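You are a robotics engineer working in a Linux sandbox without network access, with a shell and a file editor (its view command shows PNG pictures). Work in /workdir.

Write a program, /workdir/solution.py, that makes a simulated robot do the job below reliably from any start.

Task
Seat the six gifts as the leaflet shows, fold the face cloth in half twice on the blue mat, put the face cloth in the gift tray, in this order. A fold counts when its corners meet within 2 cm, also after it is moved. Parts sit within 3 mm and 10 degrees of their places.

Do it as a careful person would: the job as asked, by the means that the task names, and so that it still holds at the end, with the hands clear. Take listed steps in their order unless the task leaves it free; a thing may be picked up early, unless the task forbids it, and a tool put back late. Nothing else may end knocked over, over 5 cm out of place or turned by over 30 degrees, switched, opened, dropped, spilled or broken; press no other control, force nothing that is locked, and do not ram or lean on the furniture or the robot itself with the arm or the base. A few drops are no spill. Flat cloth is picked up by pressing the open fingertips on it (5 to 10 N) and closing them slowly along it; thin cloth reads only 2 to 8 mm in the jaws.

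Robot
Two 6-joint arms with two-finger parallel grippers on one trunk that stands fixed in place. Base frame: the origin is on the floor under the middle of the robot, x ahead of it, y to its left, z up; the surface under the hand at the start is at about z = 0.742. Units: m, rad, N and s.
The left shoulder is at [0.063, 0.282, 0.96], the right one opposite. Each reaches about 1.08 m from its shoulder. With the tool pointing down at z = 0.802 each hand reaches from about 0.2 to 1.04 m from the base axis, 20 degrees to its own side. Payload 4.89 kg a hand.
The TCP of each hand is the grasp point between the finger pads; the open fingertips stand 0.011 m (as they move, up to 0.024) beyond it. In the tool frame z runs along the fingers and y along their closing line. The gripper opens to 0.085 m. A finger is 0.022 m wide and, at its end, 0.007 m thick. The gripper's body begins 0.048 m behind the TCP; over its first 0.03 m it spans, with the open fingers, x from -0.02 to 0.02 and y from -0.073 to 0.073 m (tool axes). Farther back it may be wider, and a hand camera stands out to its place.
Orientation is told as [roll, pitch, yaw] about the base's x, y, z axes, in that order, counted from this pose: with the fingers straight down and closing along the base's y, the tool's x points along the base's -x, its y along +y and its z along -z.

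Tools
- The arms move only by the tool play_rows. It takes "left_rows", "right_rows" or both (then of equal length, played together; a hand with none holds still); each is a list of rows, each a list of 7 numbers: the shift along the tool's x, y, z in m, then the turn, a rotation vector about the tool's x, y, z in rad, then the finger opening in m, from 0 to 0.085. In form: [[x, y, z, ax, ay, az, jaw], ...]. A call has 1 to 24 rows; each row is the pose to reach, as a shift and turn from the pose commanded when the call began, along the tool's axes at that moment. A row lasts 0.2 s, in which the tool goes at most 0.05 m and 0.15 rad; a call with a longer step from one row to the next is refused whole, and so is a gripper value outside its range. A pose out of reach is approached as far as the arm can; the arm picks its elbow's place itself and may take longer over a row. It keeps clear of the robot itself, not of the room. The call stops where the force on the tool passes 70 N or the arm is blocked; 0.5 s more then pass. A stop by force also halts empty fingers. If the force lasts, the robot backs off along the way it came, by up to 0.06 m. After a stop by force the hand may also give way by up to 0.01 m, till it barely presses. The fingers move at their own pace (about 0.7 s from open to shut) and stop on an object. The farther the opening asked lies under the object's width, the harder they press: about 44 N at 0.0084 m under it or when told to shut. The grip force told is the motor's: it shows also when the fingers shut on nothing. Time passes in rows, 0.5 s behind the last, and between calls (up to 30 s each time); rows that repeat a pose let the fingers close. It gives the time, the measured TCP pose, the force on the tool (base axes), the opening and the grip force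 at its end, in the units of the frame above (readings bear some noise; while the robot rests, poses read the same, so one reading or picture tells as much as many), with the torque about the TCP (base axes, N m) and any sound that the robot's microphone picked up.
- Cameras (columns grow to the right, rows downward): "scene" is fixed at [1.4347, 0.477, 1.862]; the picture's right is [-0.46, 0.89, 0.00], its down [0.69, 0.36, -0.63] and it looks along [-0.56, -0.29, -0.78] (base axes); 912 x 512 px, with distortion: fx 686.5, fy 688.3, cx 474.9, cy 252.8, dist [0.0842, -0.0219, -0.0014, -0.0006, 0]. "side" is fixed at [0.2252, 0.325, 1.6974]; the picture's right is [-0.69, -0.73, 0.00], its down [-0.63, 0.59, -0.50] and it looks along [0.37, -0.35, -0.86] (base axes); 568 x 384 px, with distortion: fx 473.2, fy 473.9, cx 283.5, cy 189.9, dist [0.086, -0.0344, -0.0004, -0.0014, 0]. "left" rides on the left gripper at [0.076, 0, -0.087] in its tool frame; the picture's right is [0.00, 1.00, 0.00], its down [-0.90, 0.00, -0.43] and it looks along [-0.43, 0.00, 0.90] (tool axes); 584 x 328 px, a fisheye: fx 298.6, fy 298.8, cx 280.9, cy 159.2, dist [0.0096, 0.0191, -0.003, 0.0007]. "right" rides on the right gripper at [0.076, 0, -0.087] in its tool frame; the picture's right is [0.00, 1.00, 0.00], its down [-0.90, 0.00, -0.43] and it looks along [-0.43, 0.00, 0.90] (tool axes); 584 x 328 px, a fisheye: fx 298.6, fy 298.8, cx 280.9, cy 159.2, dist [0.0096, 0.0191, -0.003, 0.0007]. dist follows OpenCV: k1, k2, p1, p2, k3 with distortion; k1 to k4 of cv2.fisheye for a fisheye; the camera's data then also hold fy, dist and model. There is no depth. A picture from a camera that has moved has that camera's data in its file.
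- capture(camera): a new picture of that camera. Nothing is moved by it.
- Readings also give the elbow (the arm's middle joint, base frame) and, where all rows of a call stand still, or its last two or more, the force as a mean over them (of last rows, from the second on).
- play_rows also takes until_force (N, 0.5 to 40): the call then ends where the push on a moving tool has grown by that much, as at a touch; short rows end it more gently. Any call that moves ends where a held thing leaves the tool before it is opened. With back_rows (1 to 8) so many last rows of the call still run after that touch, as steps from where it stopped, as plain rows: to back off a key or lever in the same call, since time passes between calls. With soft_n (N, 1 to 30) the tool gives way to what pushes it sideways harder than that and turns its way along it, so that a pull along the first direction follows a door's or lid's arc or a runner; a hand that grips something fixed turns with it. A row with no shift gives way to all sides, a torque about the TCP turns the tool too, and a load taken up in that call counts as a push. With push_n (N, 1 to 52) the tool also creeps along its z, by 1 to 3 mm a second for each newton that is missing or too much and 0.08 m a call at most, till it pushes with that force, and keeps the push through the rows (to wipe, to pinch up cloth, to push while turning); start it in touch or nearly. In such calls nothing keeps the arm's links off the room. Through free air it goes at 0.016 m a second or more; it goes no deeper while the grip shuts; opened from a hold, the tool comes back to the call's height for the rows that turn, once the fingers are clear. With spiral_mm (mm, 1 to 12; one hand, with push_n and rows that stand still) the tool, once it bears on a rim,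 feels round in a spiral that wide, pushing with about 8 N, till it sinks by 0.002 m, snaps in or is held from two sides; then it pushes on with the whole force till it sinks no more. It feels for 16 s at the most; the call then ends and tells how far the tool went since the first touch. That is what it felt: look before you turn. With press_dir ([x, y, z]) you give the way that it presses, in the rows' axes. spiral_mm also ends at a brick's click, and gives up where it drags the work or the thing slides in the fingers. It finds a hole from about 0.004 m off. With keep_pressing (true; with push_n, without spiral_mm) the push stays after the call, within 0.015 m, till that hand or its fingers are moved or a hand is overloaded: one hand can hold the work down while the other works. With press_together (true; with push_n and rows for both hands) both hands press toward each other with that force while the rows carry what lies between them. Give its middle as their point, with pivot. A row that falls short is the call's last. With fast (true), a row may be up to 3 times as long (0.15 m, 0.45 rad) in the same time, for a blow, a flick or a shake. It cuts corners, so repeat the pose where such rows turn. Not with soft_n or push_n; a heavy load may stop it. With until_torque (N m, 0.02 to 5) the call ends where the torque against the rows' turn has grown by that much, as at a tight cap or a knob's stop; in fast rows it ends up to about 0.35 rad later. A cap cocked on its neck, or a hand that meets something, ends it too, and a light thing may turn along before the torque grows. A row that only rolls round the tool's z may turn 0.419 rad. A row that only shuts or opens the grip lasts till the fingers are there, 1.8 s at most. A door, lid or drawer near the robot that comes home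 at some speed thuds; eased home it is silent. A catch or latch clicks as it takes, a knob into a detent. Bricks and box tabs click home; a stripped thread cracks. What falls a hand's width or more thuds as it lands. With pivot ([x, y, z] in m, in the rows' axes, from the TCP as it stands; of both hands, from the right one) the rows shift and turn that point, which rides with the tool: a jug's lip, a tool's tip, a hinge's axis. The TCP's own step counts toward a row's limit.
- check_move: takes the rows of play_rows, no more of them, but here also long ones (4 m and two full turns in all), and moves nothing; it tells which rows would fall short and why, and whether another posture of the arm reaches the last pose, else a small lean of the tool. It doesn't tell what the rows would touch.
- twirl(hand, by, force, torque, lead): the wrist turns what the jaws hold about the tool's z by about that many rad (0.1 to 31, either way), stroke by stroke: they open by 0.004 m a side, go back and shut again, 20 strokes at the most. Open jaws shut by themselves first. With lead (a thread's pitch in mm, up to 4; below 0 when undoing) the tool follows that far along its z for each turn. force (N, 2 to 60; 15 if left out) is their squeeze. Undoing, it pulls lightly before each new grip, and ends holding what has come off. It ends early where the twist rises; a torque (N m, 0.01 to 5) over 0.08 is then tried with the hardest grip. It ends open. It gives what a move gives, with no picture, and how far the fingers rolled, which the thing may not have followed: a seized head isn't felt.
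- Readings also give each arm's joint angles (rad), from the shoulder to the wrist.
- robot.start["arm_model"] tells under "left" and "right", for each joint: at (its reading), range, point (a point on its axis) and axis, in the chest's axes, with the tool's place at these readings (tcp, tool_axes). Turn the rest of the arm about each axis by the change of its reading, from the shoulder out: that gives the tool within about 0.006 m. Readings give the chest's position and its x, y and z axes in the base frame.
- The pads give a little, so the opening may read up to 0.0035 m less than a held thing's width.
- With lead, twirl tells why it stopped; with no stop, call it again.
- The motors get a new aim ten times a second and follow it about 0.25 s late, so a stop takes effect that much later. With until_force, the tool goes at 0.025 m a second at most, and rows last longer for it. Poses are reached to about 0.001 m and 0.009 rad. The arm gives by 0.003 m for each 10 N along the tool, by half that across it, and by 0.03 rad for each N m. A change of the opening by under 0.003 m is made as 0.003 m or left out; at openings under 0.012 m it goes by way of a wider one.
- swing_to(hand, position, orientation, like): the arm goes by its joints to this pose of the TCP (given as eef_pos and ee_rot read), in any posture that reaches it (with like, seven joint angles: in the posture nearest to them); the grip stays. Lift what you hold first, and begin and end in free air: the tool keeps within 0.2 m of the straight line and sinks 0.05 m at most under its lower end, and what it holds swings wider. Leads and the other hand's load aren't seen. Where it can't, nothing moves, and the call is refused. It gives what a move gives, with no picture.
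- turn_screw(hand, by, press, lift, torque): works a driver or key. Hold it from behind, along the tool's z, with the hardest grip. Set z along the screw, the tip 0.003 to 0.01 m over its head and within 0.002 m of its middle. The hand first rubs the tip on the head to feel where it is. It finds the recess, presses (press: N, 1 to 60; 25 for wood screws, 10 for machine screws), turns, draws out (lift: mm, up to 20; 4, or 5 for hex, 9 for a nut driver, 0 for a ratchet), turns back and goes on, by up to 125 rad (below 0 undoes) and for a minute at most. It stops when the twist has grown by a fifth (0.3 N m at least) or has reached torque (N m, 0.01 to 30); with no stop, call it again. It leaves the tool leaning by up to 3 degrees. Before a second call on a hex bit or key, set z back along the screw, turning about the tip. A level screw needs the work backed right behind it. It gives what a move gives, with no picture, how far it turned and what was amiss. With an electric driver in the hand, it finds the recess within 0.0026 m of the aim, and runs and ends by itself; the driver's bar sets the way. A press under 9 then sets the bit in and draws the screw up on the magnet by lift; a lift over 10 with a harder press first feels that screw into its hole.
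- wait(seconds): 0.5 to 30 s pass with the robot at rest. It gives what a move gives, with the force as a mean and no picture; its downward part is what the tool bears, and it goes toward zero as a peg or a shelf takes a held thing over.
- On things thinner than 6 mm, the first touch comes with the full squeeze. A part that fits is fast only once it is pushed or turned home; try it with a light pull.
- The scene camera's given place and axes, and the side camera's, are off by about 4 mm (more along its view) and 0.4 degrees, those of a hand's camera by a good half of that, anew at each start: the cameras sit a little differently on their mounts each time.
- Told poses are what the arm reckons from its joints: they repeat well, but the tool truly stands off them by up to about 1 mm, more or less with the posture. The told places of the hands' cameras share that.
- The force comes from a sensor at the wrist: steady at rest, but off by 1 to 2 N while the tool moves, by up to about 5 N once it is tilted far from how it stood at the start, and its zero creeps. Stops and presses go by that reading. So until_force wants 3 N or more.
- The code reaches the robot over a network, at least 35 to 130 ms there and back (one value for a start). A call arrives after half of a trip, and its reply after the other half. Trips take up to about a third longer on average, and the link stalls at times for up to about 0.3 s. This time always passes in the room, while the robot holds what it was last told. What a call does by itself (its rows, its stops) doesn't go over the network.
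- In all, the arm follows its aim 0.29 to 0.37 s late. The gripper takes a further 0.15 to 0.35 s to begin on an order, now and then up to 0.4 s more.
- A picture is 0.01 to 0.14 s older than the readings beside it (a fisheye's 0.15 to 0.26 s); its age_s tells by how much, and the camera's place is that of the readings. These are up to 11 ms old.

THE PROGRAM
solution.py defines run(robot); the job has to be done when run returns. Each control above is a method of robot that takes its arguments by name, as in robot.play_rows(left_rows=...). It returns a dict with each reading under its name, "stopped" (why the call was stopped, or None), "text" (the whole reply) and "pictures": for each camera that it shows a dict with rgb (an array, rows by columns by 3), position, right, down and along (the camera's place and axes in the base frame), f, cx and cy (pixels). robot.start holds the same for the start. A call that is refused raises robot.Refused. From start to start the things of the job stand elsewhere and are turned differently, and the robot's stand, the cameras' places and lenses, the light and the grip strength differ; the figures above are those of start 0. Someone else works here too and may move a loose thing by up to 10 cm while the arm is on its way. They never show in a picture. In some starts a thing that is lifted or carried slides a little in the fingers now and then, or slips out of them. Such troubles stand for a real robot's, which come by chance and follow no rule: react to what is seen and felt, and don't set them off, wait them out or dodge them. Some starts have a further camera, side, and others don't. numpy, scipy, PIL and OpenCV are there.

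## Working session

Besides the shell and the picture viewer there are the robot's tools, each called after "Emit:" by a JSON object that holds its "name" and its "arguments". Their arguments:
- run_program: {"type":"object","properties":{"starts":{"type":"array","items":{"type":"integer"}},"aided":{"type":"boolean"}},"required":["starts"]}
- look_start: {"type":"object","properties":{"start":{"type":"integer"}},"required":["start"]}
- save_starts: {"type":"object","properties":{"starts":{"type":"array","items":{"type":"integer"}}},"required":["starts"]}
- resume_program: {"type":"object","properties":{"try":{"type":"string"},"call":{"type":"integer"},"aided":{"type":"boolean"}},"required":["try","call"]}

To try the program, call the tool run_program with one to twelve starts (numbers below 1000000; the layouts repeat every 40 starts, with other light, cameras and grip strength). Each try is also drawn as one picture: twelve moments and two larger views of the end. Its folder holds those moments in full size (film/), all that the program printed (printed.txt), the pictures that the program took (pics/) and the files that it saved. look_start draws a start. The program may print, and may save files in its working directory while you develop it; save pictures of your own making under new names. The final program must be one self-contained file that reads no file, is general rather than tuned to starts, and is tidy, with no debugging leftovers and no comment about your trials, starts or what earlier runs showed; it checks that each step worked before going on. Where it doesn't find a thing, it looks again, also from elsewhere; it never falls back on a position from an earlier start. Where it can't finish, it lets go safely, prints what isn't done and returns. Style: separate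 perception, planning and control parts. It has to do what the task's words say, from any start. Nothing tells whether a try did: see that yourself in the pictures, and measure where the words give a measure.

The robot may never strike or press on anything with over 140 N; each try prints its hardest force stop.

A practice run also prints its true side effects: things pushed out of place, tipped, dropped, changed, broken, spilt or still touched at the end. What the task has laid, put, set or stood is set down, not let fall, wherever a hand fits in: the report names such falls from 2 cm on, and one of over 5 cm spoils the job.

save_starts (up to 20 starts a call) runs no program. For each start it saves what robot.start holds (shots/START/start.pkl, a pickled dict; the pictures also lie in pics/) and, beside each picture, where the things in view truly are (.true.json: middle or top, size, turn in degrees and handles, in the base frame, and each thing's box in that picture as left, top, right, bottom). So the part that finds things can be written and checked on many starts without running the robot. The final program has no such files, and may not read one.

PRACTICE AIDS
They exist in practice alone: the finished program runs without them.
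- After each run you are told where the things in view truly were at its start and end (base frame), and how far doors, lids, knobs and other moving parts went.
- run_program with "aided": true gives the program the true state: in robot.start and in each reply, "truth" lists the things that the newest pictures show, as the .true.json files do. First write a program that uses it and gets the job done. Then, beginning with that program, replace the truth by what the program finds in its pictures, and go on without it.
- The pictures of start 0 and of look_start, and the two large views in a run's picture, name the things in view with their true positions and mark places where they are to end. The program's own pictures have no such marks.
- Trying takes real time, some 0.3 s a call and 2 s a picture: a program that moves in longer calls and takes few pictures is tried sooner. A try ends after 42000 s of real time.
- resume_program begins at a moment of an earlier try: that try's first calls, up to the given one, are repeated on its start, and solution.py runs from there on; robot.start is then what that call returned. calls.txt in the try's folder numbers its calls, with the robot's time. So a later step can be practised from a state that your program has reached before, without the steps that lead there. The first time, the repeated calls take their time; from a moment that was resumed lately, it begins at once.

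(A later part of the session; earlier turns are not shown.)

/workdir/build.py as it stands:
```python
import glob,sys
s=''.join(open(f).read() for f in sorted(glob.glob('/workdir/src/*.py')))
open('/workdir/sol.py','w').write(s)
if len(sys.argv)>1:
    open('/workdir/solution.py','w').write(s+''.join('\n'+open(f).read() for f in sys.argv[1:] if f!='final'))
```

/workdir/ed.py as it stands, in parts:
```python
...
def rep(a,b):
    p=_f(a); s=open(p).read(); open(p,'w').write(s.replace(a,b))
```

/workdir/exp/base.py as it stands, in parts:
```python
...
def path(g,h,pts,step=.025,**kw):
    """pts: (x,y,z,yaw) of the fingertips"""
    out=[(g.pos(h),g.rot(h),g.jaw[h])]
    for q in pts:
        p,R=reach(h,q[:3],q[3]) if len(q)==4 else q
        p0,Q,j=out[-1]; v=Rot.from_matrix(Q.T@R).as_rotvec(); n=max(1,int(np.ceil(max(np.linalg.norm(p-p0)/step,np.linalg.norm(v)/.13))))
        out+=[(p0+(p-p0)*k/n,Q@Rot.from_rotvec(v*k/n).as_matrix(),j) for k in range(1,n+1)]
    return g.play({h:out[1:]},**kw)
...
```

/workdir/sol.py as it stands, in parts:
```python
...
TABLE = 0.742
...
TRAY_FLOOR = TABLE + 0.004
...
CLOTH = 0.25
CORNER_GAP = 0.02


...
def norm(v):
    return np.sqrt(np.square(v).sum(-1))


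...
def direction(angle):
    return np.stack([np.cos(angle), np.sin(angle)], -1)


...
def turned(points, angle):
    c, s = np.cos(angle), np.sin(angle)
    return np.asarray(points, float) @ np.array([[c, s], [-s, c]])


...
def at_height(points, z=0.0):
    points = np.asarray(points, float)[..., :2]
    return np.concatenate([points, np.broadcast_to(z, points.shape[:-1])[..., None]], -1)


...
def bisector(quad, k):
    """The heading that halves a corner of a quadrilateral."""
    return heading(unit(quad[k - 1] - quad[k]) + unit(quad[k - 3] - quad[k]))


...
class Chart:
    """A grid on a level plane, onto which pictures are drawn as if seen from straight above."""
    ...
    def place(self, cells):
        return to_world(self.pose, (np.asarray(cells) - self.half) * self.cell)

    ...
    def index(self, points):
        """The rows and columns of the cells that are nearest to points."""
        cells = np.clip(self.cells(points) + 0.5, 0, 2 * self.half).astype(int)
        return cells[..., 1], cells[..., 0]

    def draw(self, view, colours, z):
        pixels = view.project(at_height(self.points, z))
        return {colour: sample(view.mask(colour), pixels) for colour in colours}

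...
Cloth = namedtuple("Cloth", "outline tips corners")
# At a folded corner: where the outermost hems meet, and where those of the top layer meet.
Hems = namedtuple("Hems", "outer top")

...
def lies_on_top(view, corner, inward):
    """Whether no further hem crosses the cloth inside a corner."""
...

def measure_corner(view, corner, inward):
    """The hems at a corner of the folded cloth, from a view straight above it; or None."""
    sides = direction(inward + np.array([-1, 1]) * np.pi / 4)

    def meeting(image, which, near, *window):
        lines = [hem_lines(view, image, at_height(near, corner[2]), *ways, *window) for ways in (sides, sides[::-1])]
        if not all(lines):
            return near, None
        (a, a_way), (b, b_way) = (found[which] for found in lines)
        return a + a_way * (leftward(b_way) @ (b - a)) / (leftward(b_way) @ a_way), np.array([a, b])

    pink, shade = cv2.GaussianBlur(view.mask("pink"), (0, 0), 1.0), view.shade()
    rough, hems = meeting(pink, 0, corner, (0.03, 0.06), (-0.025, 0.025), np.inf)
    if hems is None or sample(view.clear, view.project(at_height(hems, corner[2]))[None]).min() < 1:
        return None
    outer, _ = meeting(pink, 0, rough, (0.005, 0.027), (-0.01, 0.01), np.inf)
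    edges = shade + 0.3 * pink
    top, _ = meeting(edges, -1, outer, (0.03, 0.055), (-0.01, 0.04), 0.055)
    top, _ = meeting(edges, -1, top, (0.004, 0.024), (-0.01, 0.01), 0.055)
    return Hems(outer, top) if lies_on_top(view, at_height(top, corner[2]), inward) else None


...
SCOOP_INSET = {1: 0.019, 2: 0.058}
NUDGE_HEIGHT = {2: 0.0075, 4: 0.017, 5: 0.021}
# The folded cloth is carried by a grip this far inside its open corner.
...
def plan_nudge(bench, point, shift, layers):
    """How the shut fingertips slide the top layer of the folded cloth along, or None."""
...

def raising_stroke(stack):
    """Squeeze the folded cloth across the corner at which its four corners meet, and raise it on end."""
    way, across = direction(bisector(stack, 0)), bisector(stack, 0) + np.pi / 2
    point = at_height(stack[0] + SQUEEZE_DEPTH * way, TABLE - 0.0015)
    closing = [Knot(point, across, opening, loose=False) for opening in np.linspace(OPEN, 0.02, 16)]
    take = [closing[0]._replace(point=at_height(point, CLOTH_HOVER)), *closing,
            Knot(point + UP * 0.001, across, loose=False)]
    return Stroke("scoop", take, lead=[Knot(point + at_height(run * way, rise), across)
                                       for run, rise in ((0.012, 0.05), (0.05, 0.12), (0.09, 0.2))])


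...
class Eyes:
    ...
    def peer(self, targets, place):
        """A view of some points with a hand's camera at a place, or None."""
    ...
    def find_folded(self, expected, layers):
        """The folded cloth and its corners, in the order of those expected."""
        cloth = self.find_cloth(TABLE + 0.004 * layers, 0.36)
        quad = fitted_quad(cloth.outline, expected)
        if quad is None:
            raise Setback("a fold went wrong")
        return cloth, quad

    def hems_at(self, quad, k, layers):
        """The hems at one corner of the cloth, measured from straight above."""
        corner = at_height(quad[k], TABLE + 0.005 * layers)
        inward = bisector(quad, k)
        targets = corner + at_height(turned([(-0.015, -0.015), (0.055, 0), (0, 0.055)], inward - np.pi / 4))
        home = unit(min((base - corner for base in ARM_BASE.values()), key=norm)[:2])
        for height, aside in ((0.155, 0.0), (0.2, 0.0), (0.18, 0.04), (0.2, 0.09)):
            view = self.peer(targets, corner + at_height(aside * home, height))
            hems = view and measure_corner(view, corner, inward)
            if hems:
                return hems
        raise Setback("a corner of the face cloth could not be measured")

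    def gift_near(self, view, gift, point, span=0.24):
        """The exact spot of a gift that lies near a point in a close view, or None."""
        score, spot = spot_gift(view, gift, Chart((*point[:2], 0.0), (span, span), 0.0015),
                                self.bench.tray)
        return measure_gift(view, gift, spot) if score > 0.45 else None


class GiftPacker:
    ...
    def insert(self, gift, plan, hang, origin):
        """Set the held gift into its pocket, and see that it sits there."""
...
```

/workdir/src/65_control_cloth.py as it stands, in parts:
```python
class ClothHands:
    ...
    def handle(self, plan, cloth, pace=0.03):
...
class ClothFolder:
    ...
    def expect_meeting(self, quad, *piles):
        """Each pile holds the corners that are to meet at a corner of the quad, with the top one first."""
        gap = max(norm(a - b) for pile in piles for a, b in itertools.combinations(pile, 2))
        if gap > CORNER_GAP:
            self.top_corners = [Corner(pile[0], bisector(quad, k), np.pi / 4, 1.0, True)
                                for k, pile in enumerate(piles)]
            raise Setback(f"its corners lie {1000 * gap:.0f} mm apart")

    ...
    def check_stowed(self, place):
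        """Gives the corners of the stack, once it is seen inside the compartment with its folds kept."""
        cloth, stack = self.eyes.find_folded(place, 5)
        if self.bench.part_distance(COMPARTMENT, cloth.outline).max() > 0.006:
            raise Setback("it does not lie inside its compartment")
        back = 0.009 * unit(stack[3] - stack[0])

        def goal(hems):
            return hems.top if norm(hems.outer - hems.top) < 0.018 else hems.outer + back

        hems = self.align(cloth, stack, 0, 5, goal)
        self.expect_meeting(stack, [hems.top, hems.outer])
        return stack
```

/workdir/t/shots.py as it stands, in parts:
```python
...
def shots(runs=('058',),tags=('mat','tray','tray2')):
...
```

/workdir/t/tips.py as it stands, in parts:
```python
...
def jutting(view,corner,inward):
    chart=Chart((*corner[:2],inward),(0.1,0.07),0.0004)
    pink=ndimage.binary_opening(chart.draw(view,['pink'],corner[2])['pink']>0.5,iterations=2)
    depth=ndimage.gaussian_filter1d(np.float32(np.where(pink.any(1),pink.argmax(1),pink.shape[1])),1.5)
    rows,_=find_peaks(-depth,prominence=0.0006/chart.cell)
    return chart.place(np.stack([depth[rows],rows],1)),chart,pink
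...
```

View /workdir/v/m0.png

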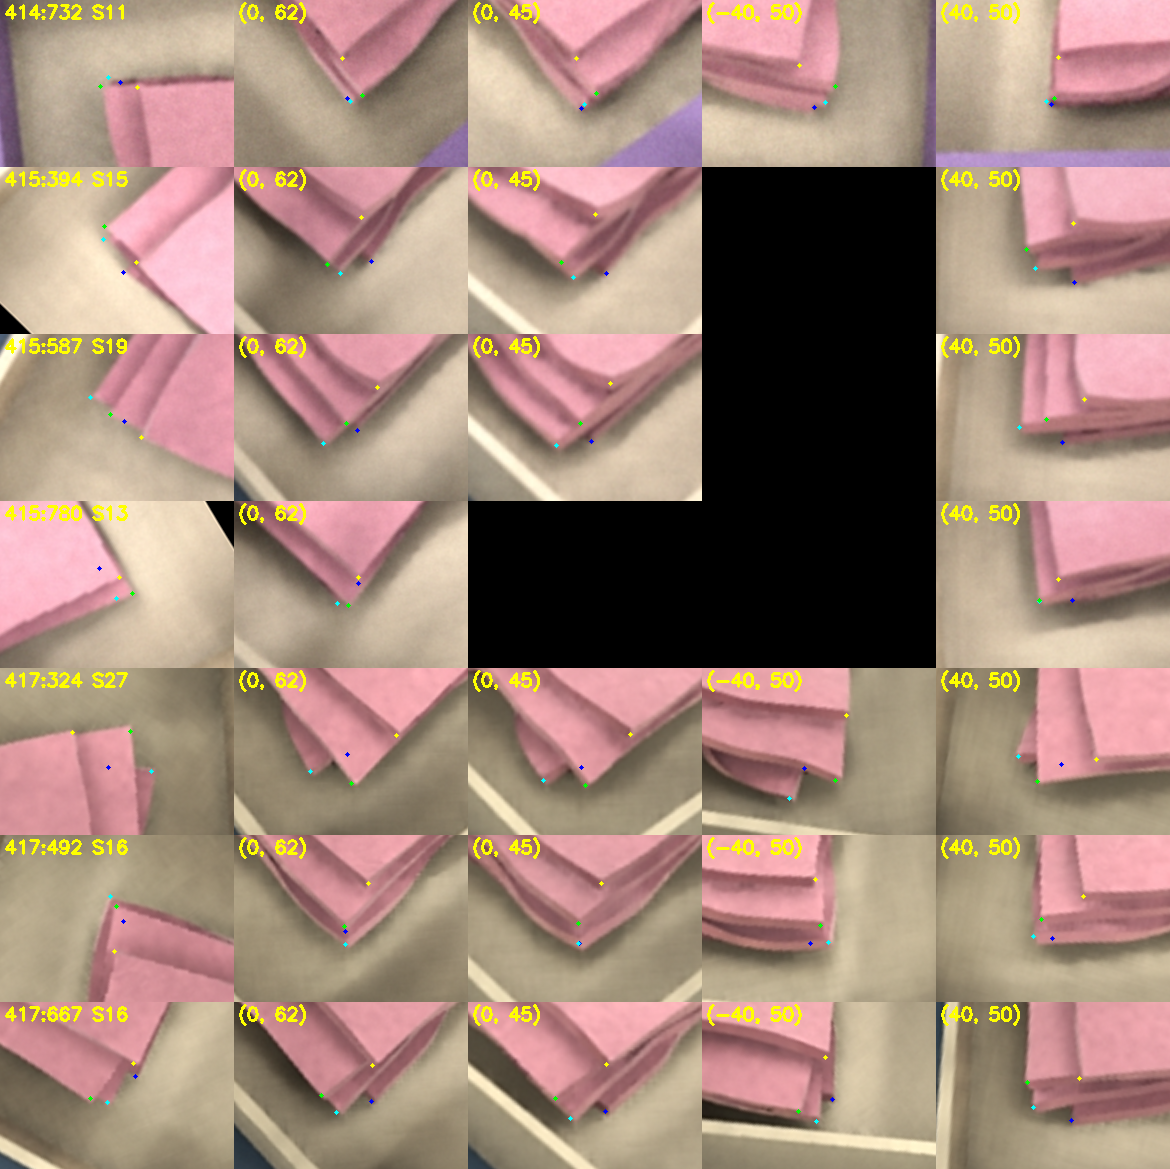

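```bash
cd /workdir && cat > t/endm.py <<'E'
import sys; sys.path.insert(0,'/workdir/t')
from shots import *; from tips import jutting
sp=lambda p:norm(np.array(p)[:,None]-np.array(p)).max()*1e3
R=[]
for e in shots(tags=sys.argv[1:]):
    V=e['views']; P=e['K'][:,:2]; c=at_height(e['corner'],TABLE+.005*e['l']); h=measure_corner(V[0,90],c,e['inward'])
    if h is None: print(e['name'],'none'); continue
    T=jutting(V[0,90],at_height(c,TABLE+.003*e['l']),e['inward'])[0]
    s=V.get((0,45)) or V.get((0,62)); L=jutting(s,at_height(c,TABLE+.004*(e['l']-3)),e['inward'])[0] if s else np.zeros((0,2))
    d=lambda T:[(int(norm(P-t).argmin()),round(norm(P-t).min()*1e3)) for t in T]
    D=norm(P[:,None]-P); r=(e['S']*1e3,sp(h),sp([h.top,*T]),sp([h.top,*T,*L]),sp([*h,*T])); R.append(r)
    print(e['name'],e['tag'],'S %.0f old %.0f tips %.0f +slant %.0f +outer %.0f'%r,'pair',divmod(int(D.argmax()),4),'top err %.0f'%(norm(h.top-P[3])*1e3),d(T),d(L))
R=np.array(R); E=R[:,1:]-R[:,:1]; print(E.mean(0).round(1),E.std(0).round(1),E.min(0).round(1),E.max(0).round(1))
E
python t/endm.py tray tray2
```

```text
414:282 tray S 16 old 18 tips 16 +slant 16 +outer 18 pair (2, 3) top err 1 [(1, 1)] [(1, 4)]
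414:316 tray2 S 16 old 17 tips 17 +slant 17 +outer 17 pair (1, 3) top err 1 [(2, 0)] [(0, 2)]
414:487 tray S 15 old 16 tips 14 +slant 14 +outer 16 pair (1, 3) top err 1 [(1, 1)] [(1, 3), (0, 1)]
414:521 tray2 S 13 old 14 tips 14 +slant 14 +outer 14 pair (1, 3) top err 1 [(1, 1)] [(1, 4), (0, 1)]
414:732 tray S 11 old 13 tips 10 +slant 10 +outer 13 pair (2, 3) top err 1 [(2, 2)] [(0, 1)]
414:766 tray2 S 10 old 10 tips 9 +slant 9 +outer 10 pair (2, 3) top err 1 [(1, 2)] [(0, 1)]
415:394 tray S 15 old 14 tips 14 +slant 14 +outer 14 pair (0, 2) top err 1 [(2, 1)] [(0, 2), (1, 5)]
415:426 tray2 S 14 old 8 tips 5 +slant 5 +outer 8 pair (0, 2) top err 0 [(1, 1)] [(1, 3)]
415:587 tray S 19 old 17 tips 17 +slant 17 +outer 17 pair (1, 3) top err 2 [(1, 1)] [(0, 1), (1, 5)]
415:619 tray2 S 19 old 16 tips 18 +slant 18 +outer 18 pair (1, 3) top err 1 [(3, 0), (2, 0), (1, 1)] [(0, 0), (1, 4)]
415:780 tray S 13 old 6 tips 5 +slant 5 +outer 6 pair (0, 2) top err 1 [(2, 1)] [(3, 3)]
415:812 tray2 S 14 old 8 tips 8 +slant 8 +outer 8 pair (0, 2) top err 1 [(2, 1)] [(1, 2)]
417:324 tray S 27 old 16 tips 27 +slant 27 +outer 27 pair (1, 3) top err 1 [(2, 1), (1, 1)] [(2, 5), (1, 2)]
417:358 tray2 S 29 old 14 tips 15 +slant 27 +outer 15 pair (1, 3) top err 1 [(2, 1)] [(2, 0), (1, 3)]
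417:492 tray S 16 old 21 tips 16 +slant 16 +outer 21 pair (1, 3) top err 1 [(1, 1)] [(2, 2)]
417:528 tray2 S 10 old 11 tips 11 +slant 11 +outer 11 pair (2, 3) top err 1 [(2, 1)] [(0, 2)]
417:667 tray S 16 old 18 tips 15 +slant 15 +outer 18 pair (2, 3) top err 2 [(0, 1), (1, 1)] [(0, 1), (1, 2)]
417:701 tray2 S 19 old 16 tips 14 +slant 14 +outer 16 pair (2, 3) top err 1 [(1, 1)] [(0, 2), (1, 3)]
417:865 tray S 15 old 12 tips 10 +slant 10 +outer 12 pair (0, 2) top err 1 [(1, 1)] [(1, 3)]
417:901 tray2 S 12 old 10 tips 10 +slant 12 +outer 10 pair (0, 2) top err 1 [(2, 1)] [(0, 2), (1, 4)]
419:463 tray S 14 old 3 tips 8 +slant 14 +outer 11 pair (0, 2) top err 3 [(2, 0)] [(1, 4)]
419:499 tray2 S 13 old 8 tips 12 +slant 13 +outer 12 pair (0, 2) top err 1 [(2, 0), (3, 1)] [(1, 3)]
419:743 tray S 16 old 13 tips 11 +slant 11 +outer 13 pair (0, 2) top err 1 [(2, 2)] [(1, 6)]
419:779 tray2 S 16 old 10 tips 9 +slant 10 +outer 10 pair (0, 3) top err 1 [(2, 1)] [(1, 6)]
420:297 tray S 13 old 16 tips 12 +slant 12 +outer 16 pair (1, 3) top err 0 [(2, 0)] [(1, 4), (0, 2)]
420:331 tray2 S 11 old 10 tips 8 +slant 8 +outer 10 pair (1, 3) top err 0 [(2, 1)] [(0, 1)]
420:576 tray S 14 old 16 tips 16 +slant 17 +outer 16 pair (2, 3) top err 3 [(2, 2)] [(0, 9)]
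420:610 tray2 S 19 old 16 tips 21 +slant 30 +outer 21 pair (2, 3) top err 1 [(2, 1), (3, 1)] [(0, 4), (3, 19)]
420:779 tray S 14 old 14 tips 14 +slant 14 +outer 14 pair (2, 3) top err 1 [(2, 1)] [(1, 2)]
420:813 tray2 S 13 old 10 tips 12 +slant 12 +outer 12 pair (2, 3) top err 2 [(2, 1)] [(0, 1)]
421:290 tray S 15 old 15 tips 15 +slant 15 +outer 15 pair (2, 3) top err 1 [(2, 1)] [(0, 4)]
421:326 tray2 S 11 old 9 tips 8 +slant 8 +outer 9 pair (2, 3) top err 1 [(1, 1)] [(1, 3)]
421:480 tray S 19 old 19 tips 15 +slant 19 +outer 19 pair (1, 3) top err 2 [(2, 1)] [(1, 4)]
421:516 tray2 S 16 old 14 tips 14 +slant 16 +outer 15 pair (1, 3) top err 1 [(2, 1), (3, 1)] [(1, 3)]
421:727 tray S 14 old 16 tips 15 +slant 15 +outer 16 pair (0, 2) top err 2 [(2, 1)] [(1, 2), (0, 2)]
421:763 tray2 S 17 old 16 tips 16 +slant 16 +outer 16 pair (0, 2) top err 1 [(2, 1)] [(1, 2), (0, 2)]
[-2.1 -2.4 -1.4 -1.1] [4.1 3.3 3.4 3.3] [-14.7 -13.8  -8.1 -13.8] [ 4.6  2.  11.4  4.6]
```

```bash
cd /workdir && python t/tips.py | tr '|' '\n'; sed -n 140,185p src/20_see.py; grep -n "def plan_peer" -A32 src/40_plan.py
```

```text
051_202:218 S 11 est 12 old 14 [(2, 1)] 
 051_202:230 S 16 est 56 old 57 [(2, 1)] 
 051_202:383 S 13 est 9 old 12 [(2, 1)] 
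 051_202:395 S 19 est 0 old 15 [] 
 051_222:557 S 15 est 13 old 14 [(2, 1)] 
 051_222:569 S 17 est 18 old 19 [(2, 1)] 
 051_222:579 S 17 est 16 old 17 [(2, 1)] 
 051_222:589 S 17 est 16 old 17 [(2, 1)] 
 051_222:599 S 17 est 17 old 18 [(2, 1)] 
 051_241:261 S 14 est 3 old 6 [(1, 2)] 
 051_241:274 S 16 est 7 old 12 [(2, 2)] 
 051_241:374 S 15 est 12 old 13 [(2, 1)] 
 051_241:388 S 17 est 17 old 18 [(2, 1)] 
 051_241:399 S 19 est 15 old 16 [(2, 2)] 
 051_241:409 S 19 est 15 old 16 [(2, 1)] 
 051_241:621 S 15 est 17 old 18 [(1, 1), (3, 1)] 
 051_241:634 S 18 est 17 old 15 [(2, 1), (3, 1)] 
 051_244:614 S 8 est 8 old 9 [(2, 1)] 
 051_255:452 S 20 est 19 old 20 [(2, 1), (1, 1)] 
 051_255:588 S 10 est 11 old 11 [(1, 1)] 
 051_255:600 S 14 est 14 old 16 [(1, 0)] 
 051_255:610 S 14 est 13 old 15 [(1, 1)] 
 051_259:248 S 12 est 9 old 13 [(2, 1)] 
 051_259:261 S 16 est 17 old 18 [(2, 1)] 
 051_259:272 S 13 est 15 old 16 [(2, 0)] 
 051_259:472 S 14 est 11 old 13 [(2, 1)] 
 051_259:491 S 13 est 0 old 9 [] 
 054_332:397 S 6 est 2 old 5 [(2, 1)] 
 054_332:630 S 19 est 14 old 20 [(2, 1)] 
 054_332:641 S 21 est 15 old 20 [(2, 1)] 
 054_341:239 S 15 est 15 old 16 [(2, 1)] 
 054_341:482 S 16 est 4 old 3 [(2, 1)] 
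 054_342:308 S 15 est 33 old 23 [(1, 0), (2, 1)] 
 054_342:319 S 16 est 14 old 16 [(1, 2), (2, 1)] 
 054_351:234 S 13 est 50 old 15 [(2, 36), (2, 2)] 
 054_351:460 S 13 est 10 old 13 [(2, 2)] 
 057_400:416 S 16 est 10 old 9 [(2, 1), (3, 1)] 
 057_401:286 S 22 est 17 old 21 [(3, 1), (2, 1)] 
 057_401:296 S 27 est 20 old 20 [(3, 0), (2, 0)] 
 057_401:306 S 21 est 15 old 17 [(3, 1), (2, 1)] 
 057_402:245 S 21 est 21 old 20 [(1, 0), (2, 1), (3, 1)] 
 057_402:255 S 23 est 20 old 20 [(1, 2), (2, 1), (3, 1)] 
 057_402:271 S 22 est 1 old 14 [(3, 1)] 
 057_403:251 S 19 est 12 old 17 [(2, 0)] 
 057_404:334 S 13 est 13 old 14 [(1, 1)] 
 057_406:264 S 17 est 15 old 8 [(2, 1), (3, 1)] 
 057_407:231 S 17 est 18 old 29 [(1, 1), (2, 1)] 
 057_407:241 S 20 est 1 old 4 [(2, 1)] 
 057_408:282 S 13 est 10 old 1 [(2, 1)] 
 057_409:245 S 16 est 16 old 17 [(2, 1)] 
 057_410:314 S 10 est 11 old 2 [(2, 1)] 
 057_411:267 S 17 est 13 old 17 [(2, 1)] 
 057_412:670 S 18 est 10 old 15 [(2, 1)] 
         self.pose, self.cell = np.asarray(pose, float), cell
        self.half = np.round(np.asarray(size) / 2 / cell).astype(int)
        columns, rows = (np.arange(2 * h + 1) for h in self.half)
        self.points = self.place(np.stack(np.meshgrid(columns, rows), -1))

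    def place(self, cells):
        return to_world(self.pose, (np.asarray(cells) - self.half) * self.cell)

    def cells(self, points):
        return to_local(self.pose, points) / self.cell + self.half

    def index(self, points):
        """The rows and columns of the cells that are nearest to points."""
        cells = np.clip(self.cells(points) + 0.5, 0, 2 * self.half).astype(int)
        return cells[..., 1], cells[..., 0]

    def draw(self, view, colours, z):
        pixels = view.project(at_height(self.points, z))
        return {colour: sample(view.mask(colour), pixels) for colour in colours}

    def cover(self, layer, polygon, angle):
        """For each cell: the layer's sum under the polygon put there, as an area."""
        corners = turned(polygon, angle - self.pose[2]) / self.cell
        reach = np.ceil(np.abs(corners).max(0)).astype(int)
        fine = np.zeros(4 * (2 * reach[::-1] + 1), np.float32)
        cv2.fillConvexPoly(fine, np.round((corners + reach) * 4 + 1.5).astype(np.int32), 1.0)
        kernel = cv2.resize(fine, None, fx=0.25, fy=0.25, interpolation=cv2.INTER_AREA)
        kernel *= area(polygon) / kernel.sum()
        return cv2.filter2D(layer, -1, kernel, borderType=cv2.BORDER_CONSTANT)

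    def best(self, score, angles):
        """The pose with the highest score, where score(angle) rates every cell."""
        found = []
        for angle in angles:
            _, top, _, cell = cv2.minMaxLoc(score(angle))
            found.append((top, np.array([*self.place(cell), angle])))
        return max(found, key=lambda f: f[0])

    def search(self, score, period, step):
        if not period:
            return self.best(score, [0.0])
        _, pose = self.best(score, np.arange(0, period, step))
        return self.best(score, pose[2] + np.linspace(-0.8, 0.8, 9) * step)


def area(polygon):
249:def plan_peer(bench, targets, place, now):
250-    """A hand and its pose that has its camera at a place and shows the targets clear of the fingers."""
251-    def rate(choice):
252-        hand, pose = choice
253-        x, y, _ = CAMERA_AXES @ pose.axes.T @ unit(targets - place).T
254-        off_centre = max(np.abs(x).max() / 0.65, np.abs(y + 0.17).max() / 0.27)
255-        if (off_centre > 1 or tips(pose)[2] < TABLE + 0.05 or bench.margin(hand, pose) < 0.003
256-                or bench.tray_room(posture(hand, pose)) < 0.008):
257-            return -np.inf
258-        return -norm(pose.position - now[hand].position) - 0.1 * turn_between(pose, now[hand]) - 0.3 * off_centre
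259-
260-    tools = [tool_axes(yaw, pitch) for yaw in np.arange(24) * np.pi / 12 for pitch in np.arange(-0.6, 0.7, 0.15)]
261-    poses = [Pose(place - axes @ CAMERA_PLACE, axes, OPEN) for axes in tools]
262-    return best_choice(list(itertools.product(HANDS, poses)), rate)
263-
264-
265-Transfer = namedtuple("Transfer", "hand yaw pitch turn spread")
266-HOVER = 0.085
267-
268-
269-def gift_grasp(gift, spot, yaw, pitch):
270-    """The tool's pose on a gift; yaw is counted from the gift's own."""
271-    depth = min(gift.height - 0.013, 0.018) - 0.008 * abs(np.sin(pitch))
272-    width = gift.width if abs(np.sin(yaw)) > 0.7 else gift.length
273-    return tips_at(at_height(spot.pose, spot.foot + gift.height - depth),
274-                   tool_axes(spot.pose[2] + yaw, pitch), width)
275-
276-
277-def finger_room(bench, gift, grasp):
278-    """How much room the fingers have beside a gift that they hold."""
279-    spots = [(x, side * (grasp.opening / 2 + 0.009), 0) for x in (-0.012, 0, 0.012) for side in (1, -1)]
280-    points = (tips(grasp) + np.array(spots) @ grasp.axes.T)[:, :2]
281-    return min([0.02] + [gaps.min() for gaps, top in bench.things(points, but=gift) if top > tips(grasp)[2]])
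```

View /workdir/v/m0.png

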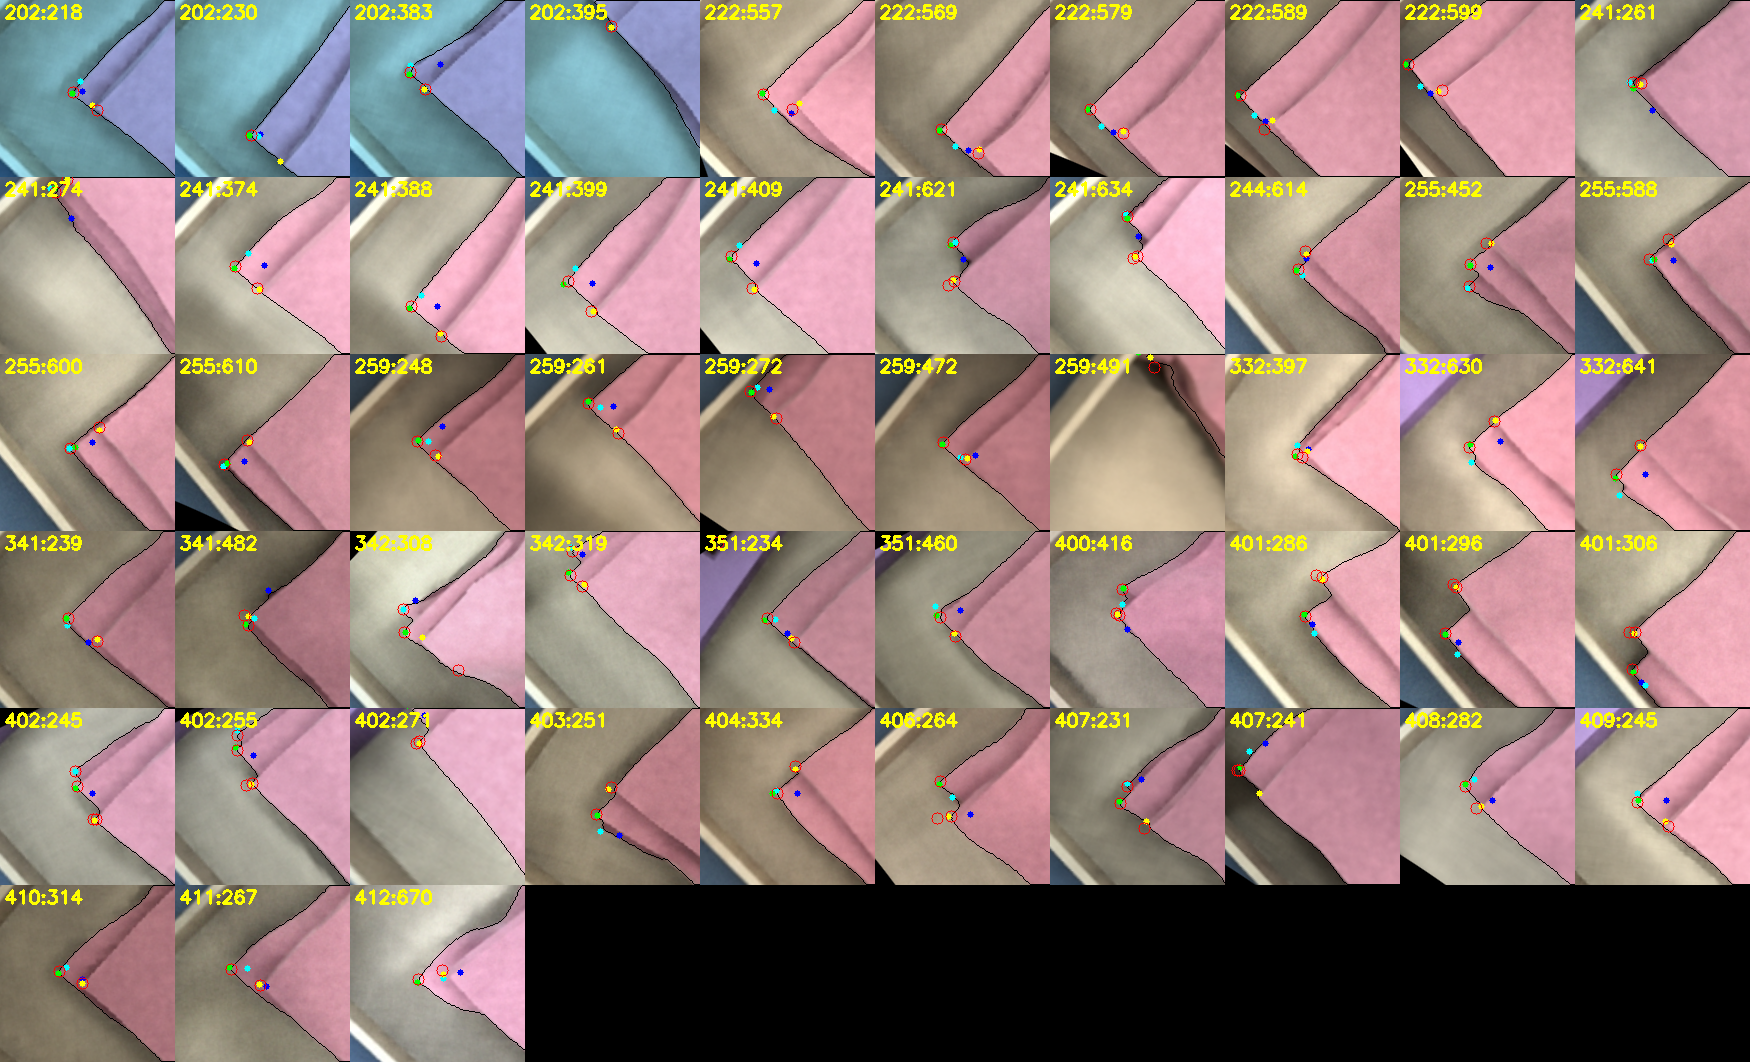

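```bash
cd /workdir && cp -r src src_old7 && cat ed.py && python - <<'E'
from ed import *
rep('''# At a folded corner: where the outermost hems meet, and where those of the top layer meet.
Hems = namedtuple("Hems", "outer top")''','''# At a folded corner: where the outermost hems meet, where those of the top layer meet, and the
# corners of any layers that stand out of the outline.
Hems = namedtuple("Hems", "outer top jutting")''')
rep('''def measure_corner(view, corner, inward):''','''def jutting_corners(view, corner, inward):
    """The foremost peaks of the cloth's outline at a corner, taken to be at that corner's height."""
    chart = Chart((*corner[:2], inward), (0.09, 0.07), 0.0004)
    pink = ndimage.binary_opening(chart.draw(view, ["pink"], corner[2])["pink"] > 0.5, iterations=2)
    labels, _ = ndimage.label(pink)
    cloth = pink & (labels == np.bincount(labels[pink], minlength=1).argmax())
    depth = ndimage.gaussian_filter1d(np.float32(np.cumsum(cloth, 1) == 0).sum(1), 1.5)
    rows, _ = find_peaks(-depth, height=-depth.min() - 0.012 / chart.cell, prominence=0.0006 / chart.cell)
    return chart.place(np.stack([depth[rows], rows], 1))


def measure_corner(view, corner, inward):''')
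rep('''    return Hems(outer, top) if lies_on_top(view, at_height(top, corner[2]), inward) else None
''','''    if not lies_on_top(view, at_height(top, corner[2]), inward):
        return None
    return Hems(outer, top, jutting_corners(view, at_height(outer, corner[2] - 0.007), inward))
''')
rep('''def raising_stroke(stack):''','''def plan_pat(bench, stack):
    """How the shut fingertips press the open corner of the cloth flat in the tray, or None."""
    return plan_nudge(bench, stack[0] + 0.036 * direction(bisector(stack, 0)), np.zeros(2), IN_TRAY)


def raising_stroke(stack):''')
rep('''NUDGE_HEIGHT = {2: 0.0075, 4: 0.017, 5: 0.021}''','''NUDGE_HEIGHT = {2: 0.0075, 4: 0.017, IN_TRAY: 0.019}''')
rep('''CORNER_GAP = 0.02
''','''# Corners have to meet within 2 cm; this leaves room for the error in measuring them.
CORNER_GAP = 0.018
# With the tray's floor under it, the folded cloth stands as high as this many layers.
IN_TRAY = 5
''')
rep('''        targets = corner + at_height(turned([(-0.015, -0.015), (0.055, 0), (0, 0.055)], inward - np.pi / 4))
''','''        targets = corner + at_height(turned([(-0.015, -0.015), (0.055, 0), (0.045, 0.045), (0, 0.055)],
                                            inward - np.pi / 4))
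''')
rep('''    def gift_near(self''','''    def lower_corners(self, point, inward):
        """The corners of the lower layers in the tray, as far as a slanted view shows them."""
        corner = at_height(point, TRAY_FLOOR + 0.005)
        targets = corner + at_height(turned([(-0.015, -0.015), (0.035, -0.01), (-0.01, 0.035)], inward - np.pi / 4))
        for out, height in ((0.13, 0.14), (0.17, 0.18), (0.08, 0.14), (0.1, 0.19), (0.05, 0.15)):
            view = self.peer(targets, corner + at_height(-out * direction(inward), height))
            if view:
                return jutting_corners(view, corner, inward)
        return []

    def gift_near(self''')
rep('''        cloth, stack = self.eyes.find_folded(place, 5)''','''        cloth, stack = self.eyes.find_folded(place, IN_TRAY)''')
s=open('src/65_control_cloth.py').read(); a=s.index('        back = 0.009'); b=s.index('        return stack\n',a)
s=s[:a]+'''        plan = plan_pat(self.bench, stack)
        if plan:
            self.hands.handle(plan, cloth)
        hems = self.eyes.hems_at(stack, 0, IN_TRAY)
        lower = self.eyes.lower_corners(hems.outer, bisector(stack, 0))
        self.expect_meeting(stack, [hems.top, *hems.jutting, *lower])
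'''+s[b:]
open('src/65_control_cloth.py','w').write(s)
E
python build.py && cat > t/endm.py <<'E'
import sys; sys.path.insert(0,'/workdir/t')
from shots import *
sp=lambda p:norm(np.array(p)[:,None]-np.array(p)).max()*1e3
for e in shots(tags=sys.argv[1:]):
    V=e['views']; c=at_height(e['corner'],TABLE+.005*e['l']); h=measure_corner(V[0,90],c,e['inward'])
    L=[jutting_corners(V[k],at_height(h.outer,TRAY_FLOOR+.005),e['inward']) if k in V else [] for k in ((0,45),(0,62))]
    print(e['name'],'S%.0f: %.0f %.0f'%(e['S']*1e3,*[sp([h.top,*h.jutting,*l]) for l in L]),end=' | ')
E
python t/endm.py tray tray2; cat cl.py
```

```text
import glob
def _f(a):
    F=[f for f in sorted(glob.glob('/workdir/src/*.py')) if a in open(f).read()]; assert len(F)==1 and open(F[0]).read().count(a)==1,(a,F); return F[0]
def sub(a,b,new):
    p=_f(a); s=open(p).read(); i=s.index(a); j=s.index(b,i+1) if b else len(s); open(p,'w').write(s[:i]+new+s[j:])
def rep(a,b):
    p=_f(a); s=open(p).read(); open(p,'w').write(s.replace(a,b))
414:282 S16: 16 16 | 414:316 S16: 17 17 | 414:487 S15: 14 14 | 414:521 S13: 14 14 | 414:732 S11: 11 11 | 414:766 S10: 9 9 | 415:394 S15: 14 14 | 415:426 S14: 5 5 | 415:587 S19: 17 17 | 415:619 S19: 17 17 | 415:780 S13: 5 5 | 415:812 S14: 7 7 | 417:324 S27: 27 27 | 417:358 S29: 29 29 | 417:492 S16: 15 15 | 417:528 S10: 11 11 | 417:667 S16: 15 15 | 417:701 S19: 14 14 | 417:865 S15: 10 10 | 417:901 S12: 12 10 | 419:463 S14: 13 8 | 419:499 S13: 13 16 | 419:743 S16: 11 11 | 419:779 S16: 9 9 | 420:297 S13: 12 14 | 420:331 S11: 8 8 | 420:576 S14: 16 16 | 420:610 S19: 20 24 | 420:779 S14: 14 14 | 420:813 S13: 12 12 | 421:290 S15: 14 14 | 421:326 S11: 8 8 | 421:480 S19: 19 19 | 421:516 S16: 15 14 | 421:727 S14: 14 14 | 421:763 S17: 16 16 | """compact cloth log: python cl.py RUN"""
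import sys,glob,re
for d in sorted(glob.glob('runs/%s*'%sys.argv[1])):
    o=''; on=len(sys.argv)>2
    for l in open(d+'/log.txt'):
        if not l.startswith('['): continue
        n=l[1:].split()[0]; t=re.sub(r'\s+',' ',l[l.index(']')+1:]).strip().replace('[ ','[')
        on=on or t.startswith('cloth')
        if not on: continue
        if t.startswith('cloth area'): o+=' '+t.split()[2][1:] if t.split()[2][0]=='0' else ' 1.'
        elif t.startswith(('pinch','grope','scoop')) and '!!' not in t: o+=t[0]*t.count('tilt')
        elif t.startswith('uneven'): o+='u%.0f'%float(t.split()[1])
        elif t.startswith('ORDER'): o+='\n  [%s] sl %s'%(n,t.split('slant ')[1])
        elif t.startswith('F1'): o+=' F1'+'ms'[int(t.split()[2])]+t[t.index('['):t.index(']')+1]
        elif t.startswith('nudge'): o+=' n'+('X' if 'inf' in t else '')
        elif t.startswith(('F2','END')): o+='\n    [%s] '%n+t[:t.index('top err')]+'S'+t.split()[-1]+(t[t.index(' top err'):t.index('SPREAD')] if max(abs(int(x)) for x in re.findall(r'-?\d+',t[t.index('top err'):t.index('SPREAD')]))>5 else '')
        elif t.startswith('X '): o+='\n      [%s] '%n+t[2:]
        elif t.startswith('gap'): o+=' g'+t[4:]
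        elif '!!' in t: o+=' <%s %s>'%(n,'slip' if 'left the tool' in t else t.split('!!')[1].strip()[:48])
        elif t.startswith('DONE'): o+='\n  '+t[:30]+'\n  '
        elif t.startswith(('SOUND','real','FINAL')): o+=' '+t[:150]
    print(d[-3:]+':',o)
```

```bash
cd /workdir && python build.py exp/dbg.py && python -m pyflakes sol.py 2>&1 | head; awk 'length>120' sol.py | head; wc -l sol.py
```

```text
python3.13: No module named pyflakes
2635 sol.py
```

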